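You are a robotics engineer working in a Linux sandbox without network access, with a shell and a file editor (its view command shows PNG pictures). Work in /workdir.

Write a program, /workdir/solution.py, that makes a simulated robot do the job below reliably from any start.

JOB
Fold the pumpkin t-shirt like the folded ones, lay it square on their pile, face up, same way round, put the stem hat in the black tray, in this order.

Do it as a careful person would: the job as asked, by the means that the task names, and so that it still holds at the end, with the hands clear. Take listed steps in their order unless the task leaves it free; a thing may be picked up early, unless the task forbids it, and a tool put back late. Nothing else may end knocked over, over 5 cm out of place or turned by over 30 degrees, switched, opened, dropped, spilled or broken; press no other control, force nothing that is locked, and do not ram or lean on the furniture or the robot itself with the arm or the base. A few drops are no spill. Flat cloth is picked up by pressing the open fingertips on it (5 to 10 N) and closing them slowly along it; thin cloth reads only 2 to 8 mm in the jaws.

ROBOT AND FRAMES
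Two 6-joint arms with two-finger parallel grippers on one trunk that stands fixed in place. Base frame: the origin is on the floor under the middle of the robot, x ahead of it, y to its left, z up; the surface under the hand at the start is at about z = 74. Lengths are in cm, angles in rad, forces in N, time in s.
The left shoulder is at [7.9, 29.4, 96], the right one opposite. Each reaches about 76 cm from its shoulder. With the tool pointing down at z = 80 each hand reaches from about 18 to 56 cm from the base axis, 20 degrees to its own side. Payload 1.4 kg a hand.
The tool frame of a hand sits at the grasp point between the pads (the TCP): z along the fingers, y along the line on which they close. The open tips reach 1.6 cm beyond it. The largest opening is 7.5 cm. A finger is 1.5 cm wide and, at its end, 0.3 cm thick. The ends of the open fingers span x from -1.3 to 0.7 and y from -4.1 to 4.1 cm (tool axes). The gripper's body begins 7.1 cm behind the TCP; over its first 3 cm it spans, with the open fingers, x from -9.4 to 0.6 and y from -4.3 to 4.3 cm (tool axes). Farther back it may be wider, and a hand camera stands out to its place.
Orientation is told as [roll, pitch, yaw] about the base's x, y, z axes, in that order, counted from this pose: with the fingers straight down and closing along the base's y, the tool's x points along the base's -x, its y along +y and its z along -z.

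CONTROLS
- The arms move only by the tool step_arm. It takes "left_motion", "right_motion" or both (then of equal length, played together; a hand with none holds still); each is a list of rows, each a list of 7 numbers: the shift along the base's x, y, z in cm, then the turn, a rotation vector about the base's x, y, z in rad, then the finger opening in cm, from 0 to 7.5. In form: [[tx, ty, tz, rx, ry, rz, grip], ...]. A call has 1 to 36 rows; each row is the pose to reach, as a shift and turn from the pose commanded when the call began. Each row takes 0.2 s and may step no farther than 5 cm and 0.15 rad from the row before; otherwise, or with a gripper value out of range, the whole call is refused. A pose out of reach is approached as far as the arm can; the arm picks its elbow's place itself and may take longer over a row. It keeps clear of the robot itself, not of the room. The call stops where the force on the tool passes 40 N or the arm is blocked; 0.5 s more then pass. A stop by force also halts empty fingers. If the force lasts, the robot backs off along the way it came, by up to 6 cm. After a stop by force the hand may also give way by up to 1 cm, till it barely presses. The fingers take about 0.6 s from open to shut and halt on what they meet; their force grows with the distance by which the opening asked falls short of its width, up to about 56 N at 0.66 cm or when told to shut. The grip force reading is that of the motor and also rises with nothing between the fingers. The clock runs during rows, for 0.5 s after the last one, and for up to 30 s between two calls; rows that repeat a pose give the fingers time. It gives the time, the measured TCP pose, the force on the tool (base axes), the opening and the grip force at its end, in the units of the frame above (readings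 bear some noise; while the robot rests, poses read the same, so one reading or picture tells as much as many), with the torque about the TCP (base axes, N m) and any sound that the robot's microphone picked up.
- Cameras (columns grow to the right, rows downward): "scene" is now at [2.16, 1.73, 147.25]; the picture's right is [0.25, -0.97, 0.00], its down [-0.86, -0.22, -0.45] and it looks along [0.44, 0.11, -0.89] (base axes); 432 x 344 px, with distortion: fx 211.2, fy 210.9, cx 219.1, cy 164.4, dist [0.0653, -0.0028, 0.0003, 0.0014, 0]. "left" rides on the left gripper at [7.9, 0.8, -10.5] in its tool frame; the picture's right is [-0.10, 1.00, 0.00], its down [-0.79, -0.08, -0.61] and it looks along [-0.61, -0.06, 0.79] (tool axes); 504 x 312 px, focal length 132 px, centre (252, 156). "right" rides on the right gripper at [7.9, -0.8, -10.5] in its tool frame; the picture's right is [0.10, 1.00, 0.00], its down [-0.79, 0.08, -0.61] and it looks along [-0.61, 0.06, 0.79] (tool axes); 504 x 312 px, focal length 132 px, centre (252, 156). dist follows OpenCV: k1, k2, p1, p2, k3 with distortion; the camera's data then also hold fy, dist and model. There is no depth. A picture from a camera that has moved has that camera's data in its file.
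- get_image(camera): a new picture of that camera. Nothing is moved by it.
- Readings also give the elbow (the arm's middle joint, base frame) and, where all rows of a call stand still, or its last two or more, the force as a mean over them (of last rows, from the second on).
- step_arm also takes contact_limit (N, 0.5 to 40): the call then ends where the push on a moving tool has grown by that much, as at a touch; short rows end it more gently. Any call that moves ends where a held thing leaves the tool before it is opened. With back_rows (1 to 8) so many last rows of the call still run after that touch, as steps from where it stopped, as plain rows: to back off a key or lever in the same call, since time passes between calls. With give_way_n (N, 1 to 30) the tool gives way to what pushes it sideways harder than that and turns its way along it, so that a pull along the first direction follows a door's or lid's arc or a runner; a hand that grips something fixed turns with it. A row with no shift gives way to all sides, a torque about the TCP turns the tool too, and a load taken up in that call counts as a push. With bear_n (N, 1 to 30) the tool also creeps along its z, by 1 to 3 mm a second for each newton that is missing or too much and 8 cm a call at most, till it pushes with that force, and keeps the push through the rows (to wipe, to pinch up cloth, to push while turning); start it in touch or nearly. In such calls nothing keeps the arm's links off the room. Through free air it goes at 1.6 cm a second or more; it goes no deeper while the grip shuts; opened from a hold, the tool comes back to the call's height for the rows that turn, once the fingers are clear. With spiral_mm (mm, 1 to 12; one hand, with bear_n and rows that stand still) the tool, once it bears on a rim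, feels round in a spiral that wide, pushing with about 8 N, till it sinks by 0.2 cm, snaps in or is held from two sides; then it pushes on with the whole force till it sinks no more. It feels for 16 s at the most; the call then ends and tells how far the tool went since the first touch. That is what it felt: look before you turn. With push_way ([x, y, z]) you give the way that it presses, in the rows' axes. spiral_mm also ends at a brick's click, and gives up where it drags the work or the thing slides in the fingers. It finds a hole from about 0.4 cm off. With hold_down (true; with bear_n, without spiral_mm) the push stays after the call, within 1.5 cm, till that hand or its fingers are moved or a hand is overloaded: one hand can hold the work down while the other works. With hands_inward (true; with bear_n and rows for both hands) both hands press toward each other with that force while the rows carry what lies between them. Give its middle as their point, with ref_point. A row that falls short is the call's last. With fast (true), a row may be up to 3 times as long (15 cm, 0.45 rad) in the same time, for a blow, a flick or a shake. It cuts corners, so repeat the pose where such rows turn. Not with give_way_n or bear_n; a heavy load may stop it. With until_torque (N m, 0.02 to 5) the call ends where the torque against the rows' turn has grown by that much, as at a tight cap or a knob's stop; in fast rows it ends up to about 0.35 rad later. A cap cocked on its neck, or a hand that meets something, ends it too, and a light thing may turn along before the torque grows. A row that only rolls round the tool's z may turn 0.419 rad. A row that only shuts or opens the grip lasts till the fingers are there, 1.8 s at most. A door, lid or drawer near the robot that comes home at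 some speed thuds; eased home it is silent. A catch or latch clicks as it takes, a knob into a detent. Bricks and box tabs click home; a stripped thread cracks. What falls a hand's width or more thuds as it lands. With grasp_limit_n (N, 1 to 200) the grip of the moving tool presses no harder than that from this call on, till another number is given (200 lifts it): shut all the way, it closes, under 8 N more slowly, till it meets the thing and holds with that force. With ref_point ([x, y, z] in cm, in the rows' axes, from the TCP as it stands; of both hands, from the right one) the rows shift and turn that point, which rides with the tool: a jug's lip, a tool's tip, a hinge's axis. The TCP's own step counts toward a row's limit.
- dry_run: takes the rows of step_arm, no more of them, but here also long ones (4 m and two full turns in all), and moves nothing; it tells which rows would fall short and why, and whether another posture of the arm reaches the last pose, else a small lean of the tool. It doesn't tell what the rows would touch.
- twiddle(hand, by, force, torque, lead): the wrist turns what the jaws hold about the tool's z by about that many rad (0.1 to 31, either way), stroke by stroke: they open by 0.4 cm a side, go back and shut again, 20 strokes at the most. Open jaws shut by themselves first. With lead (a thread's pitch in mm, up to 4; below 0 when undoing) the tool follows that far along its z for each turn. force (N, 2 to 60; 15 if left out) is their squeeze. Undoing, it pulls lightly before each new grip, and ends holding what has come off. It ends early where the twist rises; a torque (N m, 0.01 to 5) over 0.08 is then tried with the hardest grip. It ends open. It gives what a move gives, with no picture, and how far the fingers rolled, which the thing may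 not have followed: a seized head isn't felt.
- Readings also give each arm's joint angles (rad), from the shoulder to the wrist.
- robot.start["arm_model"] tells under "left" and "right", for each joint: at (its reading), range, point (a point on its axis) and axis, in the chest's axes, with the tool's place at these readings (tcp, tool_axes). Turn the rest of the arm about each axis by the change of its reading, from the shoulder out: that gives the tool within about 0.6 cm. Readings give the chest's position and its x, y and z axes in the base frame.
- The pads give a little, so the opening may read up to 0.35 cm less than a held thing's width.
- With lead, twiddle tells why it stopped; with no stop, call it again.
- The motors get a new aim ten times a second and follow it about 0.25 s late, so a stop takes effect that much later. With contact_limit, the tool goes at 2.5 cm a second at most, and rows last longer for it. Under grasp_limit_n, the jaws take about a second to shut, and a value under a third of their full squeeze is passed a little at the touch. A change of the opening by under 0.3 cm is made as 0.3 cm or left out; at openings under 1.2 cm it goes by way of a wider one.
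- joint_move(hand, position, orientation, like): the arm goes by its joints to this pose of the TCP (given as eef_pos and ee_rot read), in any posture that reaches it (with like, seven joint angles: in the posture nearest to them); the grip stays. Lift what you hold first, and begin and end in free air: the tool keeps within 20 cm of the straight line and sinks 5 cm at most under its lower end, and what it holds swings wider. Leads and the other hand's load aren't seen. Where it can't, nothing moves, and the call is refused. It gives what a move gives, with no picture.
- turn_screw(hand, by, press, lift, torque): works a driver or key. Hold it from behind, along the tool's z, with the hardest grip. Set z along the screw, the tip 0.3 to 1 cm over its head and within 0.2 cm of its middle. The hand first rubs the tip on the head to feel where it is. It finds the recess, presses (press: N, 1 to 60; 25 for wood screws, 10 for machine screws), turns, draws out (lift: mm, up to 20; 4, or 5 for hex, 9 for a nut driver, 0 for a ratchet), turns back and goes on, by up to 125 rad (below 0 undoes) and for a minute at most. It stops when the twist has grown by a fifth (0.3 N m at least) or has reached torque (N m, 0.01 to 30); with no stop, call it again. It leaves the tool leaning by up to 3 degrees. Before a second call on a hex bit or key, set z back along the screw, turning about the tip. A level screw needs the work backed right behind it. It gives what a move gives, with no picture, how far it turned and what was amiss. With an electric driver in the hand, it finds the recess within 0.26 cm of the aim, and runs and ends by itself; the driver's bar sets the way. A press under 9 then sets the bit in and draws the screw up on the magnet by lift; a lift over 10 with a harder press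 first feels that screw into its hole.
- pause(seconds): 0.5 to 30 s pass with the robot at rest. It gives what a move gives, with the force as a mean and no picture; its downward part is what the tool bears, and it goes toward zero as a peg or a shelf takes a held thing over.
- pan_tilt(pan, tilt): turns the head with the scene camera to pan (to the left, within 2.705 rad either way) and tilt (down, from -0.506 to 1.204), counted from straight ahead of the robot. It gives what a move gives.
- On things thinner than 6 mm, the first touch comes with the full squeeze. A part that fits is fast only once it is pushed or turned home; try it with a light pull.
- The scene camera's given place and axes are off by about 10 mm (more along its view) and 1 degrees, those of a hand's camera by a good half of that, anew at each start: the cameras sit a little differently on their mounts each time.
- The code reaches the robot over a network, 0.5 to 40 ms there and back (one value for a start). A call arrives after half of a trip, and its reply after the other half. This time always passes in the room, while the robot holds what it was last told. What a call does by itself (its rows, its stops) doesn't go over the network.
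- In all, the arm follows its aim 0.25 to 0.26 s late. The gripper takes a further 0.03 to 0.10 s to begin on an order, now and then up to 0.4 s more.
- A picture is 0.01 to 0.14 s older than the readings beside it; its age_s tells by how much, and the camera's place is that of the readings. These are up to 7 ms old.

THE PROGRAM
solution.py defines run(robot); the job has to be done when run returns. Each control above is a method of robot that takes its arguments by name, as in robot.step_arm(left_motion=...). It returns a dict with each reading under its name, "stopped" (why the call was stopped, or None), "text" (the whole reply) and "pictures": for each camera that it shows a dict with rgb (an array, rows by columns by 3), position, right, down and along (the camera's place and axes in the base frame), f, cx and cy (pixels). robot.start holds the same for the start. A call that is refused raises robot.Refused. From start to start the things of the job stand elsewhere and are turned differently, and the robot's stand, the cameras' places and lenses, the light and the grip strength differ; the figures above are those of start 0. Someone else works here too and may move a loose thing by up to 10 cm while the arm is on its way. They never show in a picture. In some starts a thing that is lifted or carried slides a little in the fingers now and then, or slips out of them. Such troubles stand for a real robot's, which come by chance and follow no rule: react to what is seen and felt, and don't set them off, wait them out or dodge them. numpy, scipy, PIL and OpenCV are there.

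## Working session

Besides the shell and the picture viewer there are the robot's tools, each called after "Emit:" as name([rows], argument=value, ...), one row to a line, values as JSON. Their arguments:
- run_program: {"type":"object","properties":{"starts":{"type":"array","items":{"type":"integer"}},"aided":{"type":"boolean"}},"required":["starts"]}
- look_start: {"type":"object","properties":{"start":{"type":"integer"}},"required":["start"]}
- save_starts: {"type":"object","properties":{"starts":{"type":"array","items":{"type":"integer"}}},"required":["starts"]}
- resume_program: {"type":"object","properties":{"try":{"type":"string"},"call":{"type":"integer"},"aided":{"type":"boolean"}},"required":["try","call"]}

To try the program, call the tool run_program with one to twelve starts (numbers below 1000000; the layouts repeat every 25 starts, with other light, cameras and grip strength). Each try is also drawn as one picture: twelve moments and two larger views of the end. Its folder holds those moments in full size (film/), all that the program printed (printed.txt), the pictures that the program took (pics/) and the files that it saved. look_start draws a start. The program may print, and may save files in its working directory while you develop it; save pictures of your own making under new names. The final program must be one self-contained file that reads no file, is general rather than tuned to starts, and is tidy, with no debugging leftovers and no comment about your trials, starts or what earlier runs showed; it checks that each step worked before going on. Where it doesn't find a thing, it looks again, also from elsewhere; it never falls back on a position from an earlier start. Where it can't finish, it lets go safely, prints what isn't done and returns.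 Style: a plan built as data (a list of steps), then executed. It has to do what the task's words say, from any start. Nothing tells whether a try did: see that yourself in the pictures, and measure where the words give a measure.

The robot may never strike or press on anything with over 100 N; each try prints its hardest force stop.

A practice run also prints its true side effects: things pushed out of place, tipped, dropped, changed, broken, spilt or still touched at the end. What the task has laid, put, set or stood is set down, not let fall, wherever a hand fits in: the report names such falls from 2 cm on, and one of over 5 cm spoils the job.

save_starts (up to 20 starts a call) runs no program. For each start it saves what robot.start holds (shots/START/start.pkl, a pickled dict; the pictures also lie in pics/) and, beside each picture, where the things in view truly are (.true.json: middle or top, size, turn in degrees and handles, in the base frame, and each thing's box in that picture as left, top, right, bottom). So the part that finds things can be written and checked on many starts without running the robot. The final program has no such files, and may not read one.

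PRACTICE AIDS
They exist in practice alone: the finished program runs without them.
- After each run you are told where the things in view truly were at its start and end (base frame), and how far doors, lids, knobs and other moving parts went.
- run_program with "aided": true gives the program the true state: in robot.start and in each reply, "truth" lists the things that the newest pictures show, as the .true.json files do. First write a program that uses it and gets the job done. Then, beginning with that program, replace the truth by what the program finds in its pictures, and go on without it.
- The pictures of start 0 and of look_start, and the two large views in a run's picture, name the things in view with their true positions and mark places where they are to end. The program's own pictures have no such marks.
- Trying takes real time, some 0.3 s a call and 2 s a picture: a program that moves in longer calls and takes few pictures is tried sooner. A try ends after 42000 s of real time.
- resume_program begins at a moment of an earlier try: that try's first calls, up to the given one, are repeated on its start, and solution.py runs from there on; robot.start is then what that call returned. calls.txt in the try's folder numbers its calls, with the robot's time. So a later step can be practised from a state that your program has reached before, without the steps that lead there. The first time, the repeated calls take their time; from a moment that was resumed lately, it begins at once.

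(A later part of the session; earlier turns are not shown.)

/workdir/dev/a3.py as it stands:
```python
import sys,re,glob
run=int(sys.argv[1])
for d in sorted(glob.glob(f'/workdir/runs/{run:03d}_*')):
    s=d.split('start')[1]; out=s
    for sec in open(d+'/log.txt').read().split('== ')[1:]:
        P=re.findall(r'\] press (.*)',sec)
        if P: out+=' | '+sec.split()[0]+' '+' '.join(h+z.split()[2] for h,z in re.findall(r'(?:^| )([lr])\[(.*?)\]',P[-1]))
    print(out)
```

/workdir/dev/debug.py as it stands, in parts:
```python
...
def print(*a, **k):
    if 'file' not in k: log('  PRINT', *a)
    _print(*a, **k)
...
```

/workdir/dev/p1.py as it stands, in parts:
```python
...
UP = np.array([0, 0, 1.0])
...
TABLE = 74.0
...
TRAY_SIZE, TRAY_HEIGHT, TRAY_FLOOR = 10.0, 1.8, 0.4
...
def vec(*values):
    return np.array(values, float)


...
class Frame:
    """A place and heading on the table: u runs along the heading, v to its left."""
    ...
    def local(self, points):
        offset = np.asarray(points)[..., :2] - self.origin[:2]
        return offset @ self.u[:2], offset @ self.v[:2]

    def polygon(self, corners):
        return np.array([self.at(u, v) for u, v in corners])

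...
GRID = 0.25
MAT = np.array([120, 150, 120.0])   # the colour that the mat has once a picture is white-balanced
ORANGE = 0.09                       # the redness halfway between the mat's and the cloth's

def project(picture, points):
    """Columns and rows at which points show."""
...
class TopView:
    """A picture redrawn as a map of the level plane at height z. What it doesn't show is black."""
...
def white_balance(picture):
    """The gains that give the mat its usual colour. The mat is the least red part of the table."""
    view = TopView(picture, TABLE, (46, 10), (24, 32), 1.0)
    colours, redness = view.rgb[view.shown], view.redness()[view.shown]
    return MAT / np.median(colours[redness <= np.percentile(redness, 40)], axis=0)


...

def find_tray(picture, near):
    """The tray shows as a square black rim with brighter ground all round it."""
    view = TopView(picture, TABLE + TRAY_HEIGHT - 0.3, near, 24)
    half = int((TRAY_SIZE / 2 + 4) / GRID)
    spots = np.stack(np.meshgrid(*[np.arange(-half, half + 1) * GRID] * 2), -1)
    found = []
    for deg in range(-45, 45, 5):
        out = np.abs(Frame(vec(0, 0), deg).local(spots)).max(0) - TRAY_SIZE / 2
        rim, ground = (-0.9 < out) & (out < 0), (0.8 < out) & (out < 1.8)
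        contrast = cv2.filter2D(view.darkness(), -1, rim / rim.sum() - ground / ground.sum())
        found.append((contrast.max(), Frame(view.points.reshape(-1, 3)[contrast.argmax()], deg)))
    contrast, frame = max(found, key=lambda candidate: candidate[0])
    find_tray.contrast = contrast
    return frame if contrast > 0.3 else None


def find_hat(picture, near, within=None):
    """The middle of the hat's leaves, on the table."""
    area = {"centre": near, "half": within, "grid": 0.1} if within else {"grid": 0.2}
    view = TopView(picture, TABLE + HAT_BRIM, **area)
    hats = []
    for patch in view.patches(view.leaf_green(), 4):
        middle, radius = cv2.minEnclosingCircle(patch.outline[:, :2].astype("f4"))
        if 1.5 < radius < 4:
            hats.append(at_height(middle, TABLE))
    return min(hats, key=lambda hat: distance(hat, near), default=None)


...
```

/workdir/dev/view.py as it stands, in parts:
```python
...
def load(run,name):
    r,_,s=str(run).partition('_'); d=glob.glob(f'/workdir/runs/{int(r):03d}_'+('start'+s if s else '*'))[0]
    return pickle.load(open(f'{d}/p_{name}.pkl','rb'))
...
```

View /workdir/v/o.png

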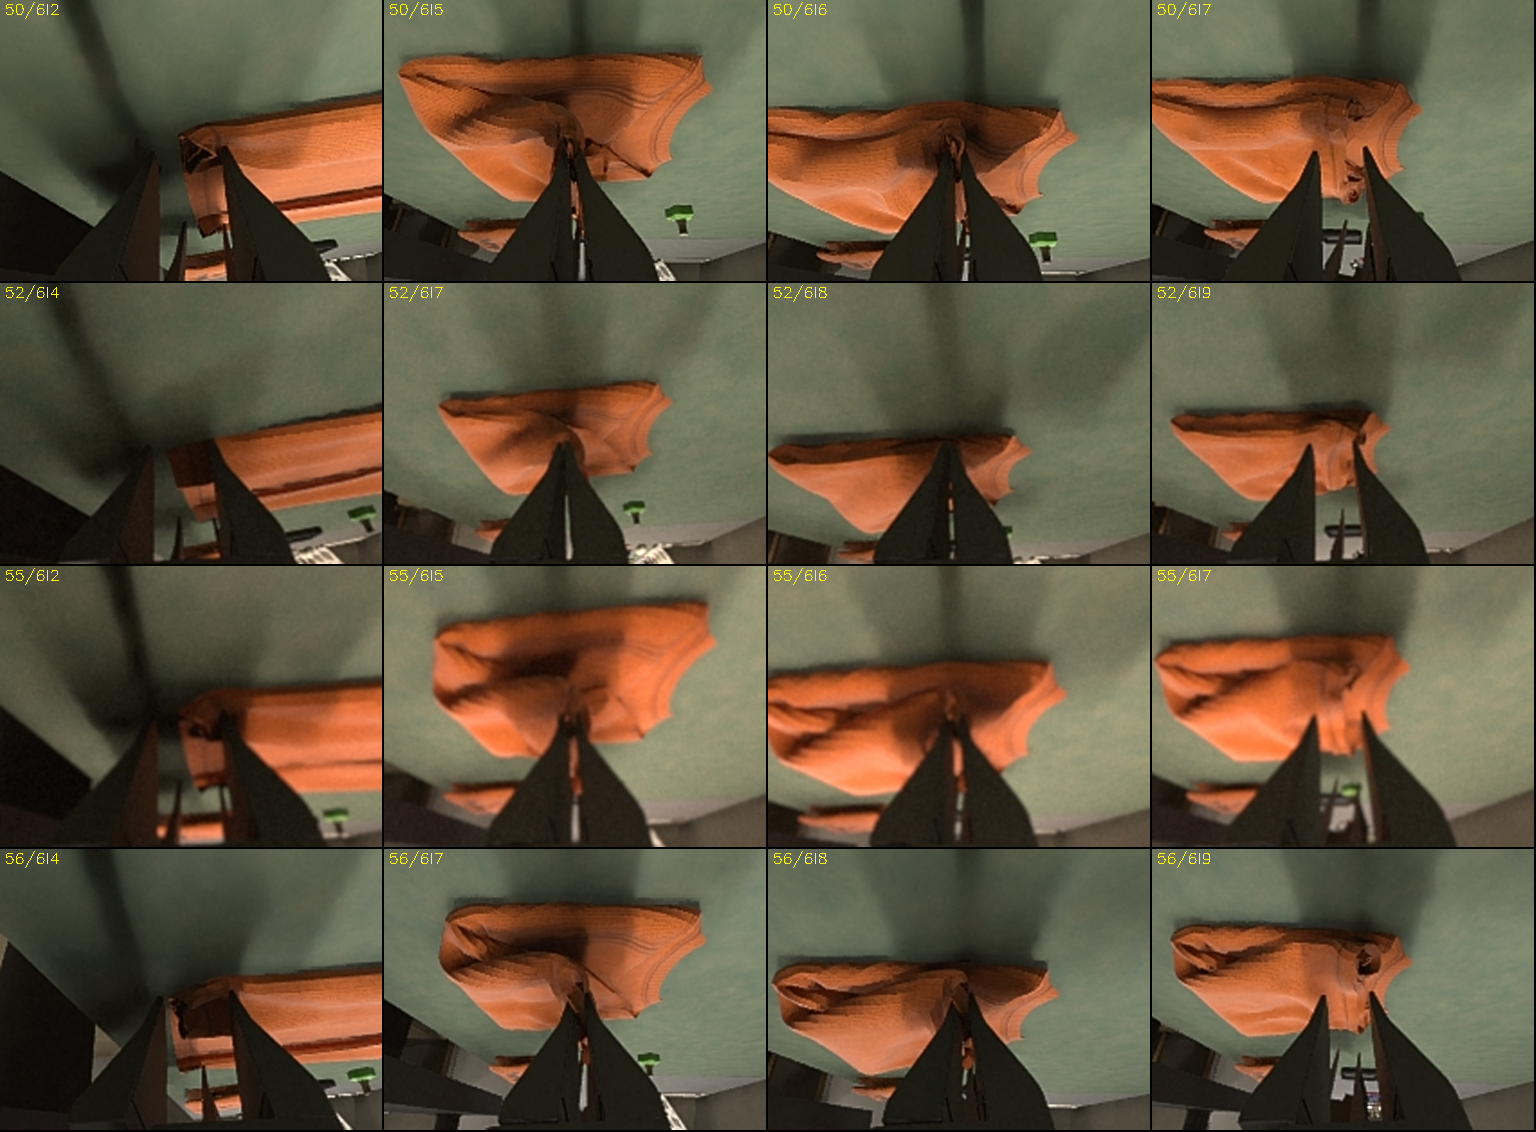

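```bash
cd /workdir/dev; python3 a3.py 20; for s in 50 55 59; do sed -n '/take_edge/,$p' <(sed -n '/== 9 /,/== 10/p' ../runs/020_start$s/log.txt) | grep -v "pic\|match\|stops so" | cut -c1-190 | head -9; done; sed -n '/== 10 /,$p' ../runs/020_start56/log.txt | grep -v "stops so" | cut -c1-150 | head -40
```

```text
50 | 2 l74.1 | 3 l74.9 | 4 l74.9 | 6 l75. r75.1 | 7 l75. | 9 l75.4 r75.4
51 | 2 l74.1 | 3 l74.7 | 4 l74.8 | 6 l74.4 r74.8 | 7 l74.8 | 9 l74.9 r74.9
52 | 2 l74.1 | 3 l74.8 | 4 l74.7 | 6 l74.6 r75.6 | 7 l74.8 | 9 l75.1 r75.9
53 | 2 l74.1 | 3 r74.5 | 6 l74.7 r75.2 | 7 l75.2 | 9 l75.4 r75.5
54 | 2 l74.2 | 3 r74.1 | 4 l74.4 | 6 l74.1 r74.4 | 7 l75.1 | 9 r74.1
55 | 2 l74.1 | 3 l74.5 | 4 l74.6 | 6 l74.6 r74.9 | 7 l74.9 | 9 l75. r75.
56 | 2 l74. | 3 l75.3 | 4 l75.1 | 6 l74.6 r75.4 | 7 l74.8 | 9 l75.1 r75.7
57
58 | 2 l74.1 | 3 l74.8 | 4 l74.7 | 6 l74.5 | 7 l75. | 9 l74.8 r75.
59 | 2 l74.3 | 3 l74.4 | 4 l74.3 | 6 l74.2 r74.6 | 7 l75. | 9 l74.6 r75.2
60 | 2 l74.3 | 3 l74.7 | 6 l74.5 | 7 l75. | 9 l74.8 r75.
61 | 2 l74.2 | 3 l75.1 | 4 l75.2 | 6 l74.6 r75.2 | 7 l75.3 | 9 l75.4 r75.6
  > take_edge [10.79  1.06]
132 [160] carry l[38.2 23.3 84.3][-1 -25 -95] F[2 0 -1] o0.8/21 r[37.2 11.4 84.9][0 -25 85] F[-3 -3 0] o0.6/19 
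135 [162] carry l[43.1 23.3 97.6][10 -25 -100] F[1 -1 -1] o0.81/22 r[42.1 11.1 96.8][-11 -34 91] F[1 1 0] o0.61/19 
136 [167] carry l[19.1 -12.1 97.6][10 -25 -95] F[1 -3 0] o0.81/22 r[19.4 -23.4 98.4][-12 -26 95] F[0 0 1] o0.61/19 
139 [170] carry l[30.8 -11.9 85.5][-4 -26 -89] F[-2 0 -1] o0.8/22 r[30.5 -23.4 84.5][5 -26 88] F[-1 2 0] o0.46/56 
140 [171] carry l[33.6 -12.3 81.1][-8 -27 -87] F[-2 1 2] o0.81/22 r[33.8 -23.4 80.4][8 -26 87] F[-1 1 1] o0.46/56 
142 [173] release l[35.9 -9.6 84.4][-9 -24 -86] F[0 -1 0] o2.47/0 r[35.9 -25.3 85.2][10 -25 86] F[0 1 -2] o2.52/0 
144 [174] part_hands l[33.1 -3.5 87.9][-9 -24 -86] F[1 -2 0] o2.47/0 r[33.4 -31.4 88.4][9 -25 86] F[3 -1 0] o2.52/0 
145 [179] park l[24. 49.9 96.5][0 -17 45] F[-1 -1 -1] o3.97/0 r[23.8 -44.9 96.5][-3 -15 -29] F[0 0 -1] o4.02/0 
  > take_edge [9.98 0.04]
131 [164] carry l[38.2 20.3 84.5][-1 -25 -83] F[0 0 -1] o0.84/7 r[39.7 9.1 85.3][-1 -25 97] F[-2 -1 0] o0.81/6 
134 [166] carry l[43.3 20.8 97.3][10 -25 -87] F[1 0 0] o0.84/7 r[44.6 9.5 96. ][-12 -35 103] F[0 0 -2] o0.81/7 
135 [170] carry l[18.8 -10.6 97.9][10 -24 -94] F[1 -2 0] o0.84/7 r[19.1 -21.5 98.9][-12 -25 95] F[1 -1 0] o0.81/7 
138 [173] carry l[30.4 -10.4 85. ][-5 -25 -88] F[-3 1 0] o0.84/7 r[29.8 -21.5 84.2][5 -25 88] F[-2 0 0] o0.81/6 
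139 [175] carry l[33.3 -10.7 80.6][-9 -25 -86] F[-2 2 0] o0.84/7 r[33. -21.8 80.5][9 -25 86] F[-2 1 1] o0.81/7 
141 [177] release l[35.7 -8.7 84.7][-9 -23 -86] F[1 -1 -1] o2.53/0 r[35.7 -23.4 85.4][10 -25 86] F[-1 0 -1] o2.55/0 
143 [178] part_hands l[32.9 -2.8 88.2][-9 -24 -86] F[2 -1 0] o2.53/0 r[33.3 -29.4 88.6][9 -25 86] F[1 0 1] o2.55/0 
144 [183] park l[23.9 49.7 96.6][0 -16 45] F[0 1 -1] o4.05/0 r[24.1 -44.8 96.7][-3 -16 -29] F[0 0 0] o4.05/0 
  > take_edge [10.97  1.13]
147 [185] carry l[37.2 29.2 84.8][-1 -26 -89] F[-2 0 -1] o0.67/16 r[37.4 17.1 84.6][0 -30 90] F[-1 0 -1] o0.45/50 
150 [187] carry l[41.8 29.7 97.4][9 -25 -94] F[0 -1 -1] o0.67/16 r[41.6 17.2 97. ][-16 -39 99] F[0 -1 -2] o0.45/50 
151 [191] carry l[19.4 -3.1 97.9][10 -24 -94] F[1 -2 0] o0.67/17 r[19.4 -15.2 98.9][-10 -25 95] F[0 -1 0] o0.45/50 
154 [194] carry l[30.3 -2.9 84.8][-6 -25 -87] F[-1 0 0] o0.67/16 r[30.6 -15.7 84.4][5 -25 88] F[-1 0 1] o0.45/50 
155 [195] carry l[33.9 -3.3 80.6][-9 -25 -86] F[0 0 1] o0.67/16 r[33.5 -15.5 80.4][9 -24 87] F[-2 0 1] o0.45/50 
157 [197] release l[36.2 -1.2 85. ][-10 -24 -85] F[0 0 0] o2.51/0 r[35.7 -17.3 85.2][11 -24 86] F[0 0 -1] o2.53/0 
159 [198] part_hands l[33.6 4.3 88.4][-9 -24 -86] F[1 -2 0] o2.51/0 r[33.3 -23.2 88.7][10 -25 86] F[1 1 0] o2.53/0 
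160 [204] park l[23.6 49.7 97.1][-1 -16 45] F[0 0 0] o4.0/0 r[23.6 -44.8 97. ][-2 -15 -29] F[0 0 0] o4.05/0 
== 10 put the hat in the tray (call 155) bias [0.  0.6]
156 pic 10s0 [58.6, -9.2, 76.3] 0
157 pic 10s1 [58.6, -9.2, 76.3] 0
  > find_hat [58.97 -9.83 74.  ]
158 [191] come r[59.7 -9.4 89.1][-1 -32 32] F[-4 -1 -1] o7.04/0 
159 [192] take_hat r[59.6 -8.7 88.6][-1 -31 32] F[-4 -2 -1] o7.04/0 
160 pic 10r0 [58.6, -9.2, 76.3] 0
  > find_hat [59.29 -7.85 74.  ]
161 [193] take_hat r[59.7 -7.5 80.1][0 -27 31] F[0 0 -1] o7.04/0 
162 pic 10r1 [58.6, -9.2, 76.3] 0
  > find_hat [58.8  -8.09 74.  ]
163 [194] take_hat r[59.7 -7.5 78.7][0 -27 31] F[2 0 0] o7.04/0 
164 [194] take_hat r[59.4 -7.7 76.3][0 -27 31] F[2 0 0] o7.04/0 
165 [197] take_hat r[59.3 -7.7 76.1][0 -27 31] F[2 0 2] o3.68/9 
166 [199] take_hat r[59.2 -7.8 86.6][-1 -29 32] F[4 1 0] o3.04/10 
167 [201] move_hat r[54.1 -21.4 89.1][1 -25 59] F[-2 -1 0] o3.04/10 
168 pic 10r2 [53.5, -22.5, 89.6] 3
  > match [-6.5 -8.1] q0.88 at [ 47.25 -30.13]
169 [202] move_hat r[47.6 -29.4 82.2][1 -25 59] F[2 -1 0] o3.04/10 
170 pic 10r3 [47.0, -30.2, 82.7] 3
  > match [ 9.6 11. ] q0.88 at [ 56.85 -19.13]
171 [205] move_hat r[57.7 -18.6 78.8][0 -27 60] F[-4 0 1] o3.04/10 
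172 [206] move_hat r[57.6 -18.5 77.6][-1 -27 60] F[1 -1 7] o3.04/10 
173 [208] move_hat r[57.5 -18.5 77.7][-1 -27 60] F[-1 0 0] o5.04/0 
174 [209] move_hat r[56.7 -18.4 88.2][1 -26 59] F[-2 -2 0] o5.04/0 
175 [213] park r[23.8 -44.7 96.4][-2 -15 -29] F[-1 0 0] o4.0/0 
176 pic 10s2 [55.9, -19.8, 77.6] 29
178 pic 10s3 [55.9, -19.8, 77.6] 29
180 pic 10s4 [55.9, -19.8, 77.6] 29
182 pic 10s5 [55.9, -19.8, 77.6] 29
184 pic 10s6 [55.9, -19.8, 77.6] 29
  > find_hat [ 58.8 -20.9  74. ]
185 [222] come r[59.4 -20.6 89. ][0 -24 11] F[-4 -1 0] o7.04/0 
186 [223] take_hat r[59.5 -20.2 88.9][0 -25 11] F[-1 0 0] o7.04/0 
187 pic 10r4 [55.9, -19.8, 77.6] 29
  > find_hat [ 58.04 -18.76  74.  ]
188 [224] take_hat r[58.6 -18.6 80.4][0 -21 10] F[-3 0 0] o7.04/0 
189 pic 10r5 [55.9, -19.8, 77.6] 29
  > find_hat [ 58.26 -19.15  74.  ]
190 [225] take_hat r[58.8 -18.8 77.9][0 -21 10] F[1 0 0] o7.04/0 
```

```bash
cd /workdir/dev; python3 - <<'EOF'
import re
s=open('p1.py').read()
s=s.replace("ORANGE = 0.09 ","ORANGE = 0.065")
a=s.index('def find_tray('); b=s.index('def find_hat(')
s=s[:a]+'''def find_tray(picture, near=(48, 0), within=(20, 44)):
    """The tray shows as a square black rim with brighter ground all round it."""
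    reach = TRAY_SIZE / 2 + 2
    view = TopView(picture, TABLE + TRAY_HEIGHT - 0.3, near, np.add(within, reach))
    darkness, half = view.darkness(), int(reach / GRID)
    inner = np.s_[half:-half, half:-half]
    spots = np.stack(np.meshgrid(*[np.arange(-half - 10, half + 11) * GRID] * 2), -1)
    found = []
    for deg in range(-45, 45, 5):
        out = np.abs(Frame(vec(0, 0), deg).local(spots)).max(0) - TRAY_SIZE / 2
        rim, ground = (-0.9 < out) & (out < 0), (0.8 < out) & (out < 1.8)
        contrast = cv2.filter2D(darkness, -1, rim / rim.sum() - ground / ground.sum())[inner]
        found.append((contrast.max(), Frame(view.points[inner].reshape(-1, 3)[contrast.argmax()], deg)))
    contrast, frame = max(found, key=lambda candidate: candidate[0])
    find_tray.contrast = contrast
    return frame if contrast > 0.4 else None


'''+s[b:]
open('p1.py','w').write(s)
EOF
cat > t.py <<'EOF'
exec(open('p1.py').read())
from view import load
import time
np.set_printoptions(precision=1,suppress=True,linewidth=200)
def bal(p,g): return {**p,'rgb':(p['rgb']*g).astype('f4')}
for s in range(50,62):
    p,r,_=load(f'20_{s}','0s0'); g=white_balance(p); out=f"{s}"
    for n in ('0s0','S3','S9','S10'):
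        try: p,r,_=load(f'20_{s}',n)
        except: continue
        t0=time.time(); t=find_tray(bal(p,g)); c=find_tray.contrast; dt=time.time()-t0
        q=bal(p,g)
        if t:
            hull=cv2.convexHull(np.stack(project(q,t.polygon([(-7,-7),(7,-7),(7,7),(-7,7)])+UP),1).astype('i4')); cv2.fillConvexPoly(q['rgb'],hull,(120,150,120))
        find_tray(q)
        out+=f" |{t and t.origin[:2]} {c:.2f} 2nd {find_tray.contrast:.2f}"
    print(out,round(dt,2))
EOF
python3 t.py
```

```text
50 |[ 46.5 -22.2] 0.57 2nd 0.11 |[ 46.5 -22.2] 0.57 2nd 0.11 |[ 46.8 -22.2] 0.54 2nd 0.12 |[ 46.8 -22.2] 0.54 2nd 0.12 0.11
51 |[ 47.5 -15.2] 0.61 2nd 0.12 |[ 47.5 -15.2] 0.59 2nd 0.13 |[ 47.5 -15.2] 0.59 2nd 0.13 0.11
52 |[ 48.2 -26.2] 0.63 2nd 0.13 |[ 48.2 -26.2] 0.63 2nd 0.14 |[ 48.2 -26.2] 0.63 2nd 0.13 0.11
53 |[ 49.5 -33.8] 0.68 2nd 0.43 |[ 49.5 -33.8] 0.67 2nd 0.43 |[ 49.5 -33.8] 0.67 2nd 0.43 0.13
54 |[ 48.  -30.8] 0.64 2nd 0.25 |[ 48. -31.] 0.64 2nd 0.25 |[ 48. -31.] 0.62 2nd 0.25 |[ 48. -31.] 0.63 2nd 0.25 0.21
55 |[ 48.5 -23.2] 0.60 2nd 0.15 |[ 48.5 -23.2] 0.58 2nd 0.15 |[ 48.5 -23.2] 0.58 2nd 0.12 |[ 48.5 -23.2] 0.56 2nd 0.12 0.11
56 |[ 53.5 -22.5] 0.59 2nd 0.13 |[ 53.5 -22.5] 0.59 2nd 0.14 |[ 53.5 -22.5] 0.58 2nd 0.20 |[ 52.  -25.2] 0.45 2nd 0.20 0.11
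57 |[ 48.8 -17. ] 0.64 2nd 0.16 0.11
58 |[ 51.  -26.2] 0.62 2nd 0.19 |[ 51.  -26.2] 0.59 2nd 0.18 |[ 51.  -26.2] 0.59 2nd 0.18 0.12
59 |[ 49.  -17.5] 0.67 2nd 0.15 |[ 49.  -17.5] 0.66 2nd 0.15 |[ 49.2 -17.5] 0.61 2nd 0.25 |[ 49.2 -17.5] 0.62 2nd 0.26 0.19
60 |[ 54.2 -25.8] 0.61 2nd 0.17 |[ 54.5 -25.8] 0.61 2nd 0.17 |[ 54.2 -25.8] 0.60 2nd 0.17 0.14
61 |[ 53.5 -33.8] 0.63 2nd 0.40 |[ 53.5 -33.8] 0.63 2nd 0.40 |[ 53.5 -33.8] 0.63 2nd 0.40 0.14
```

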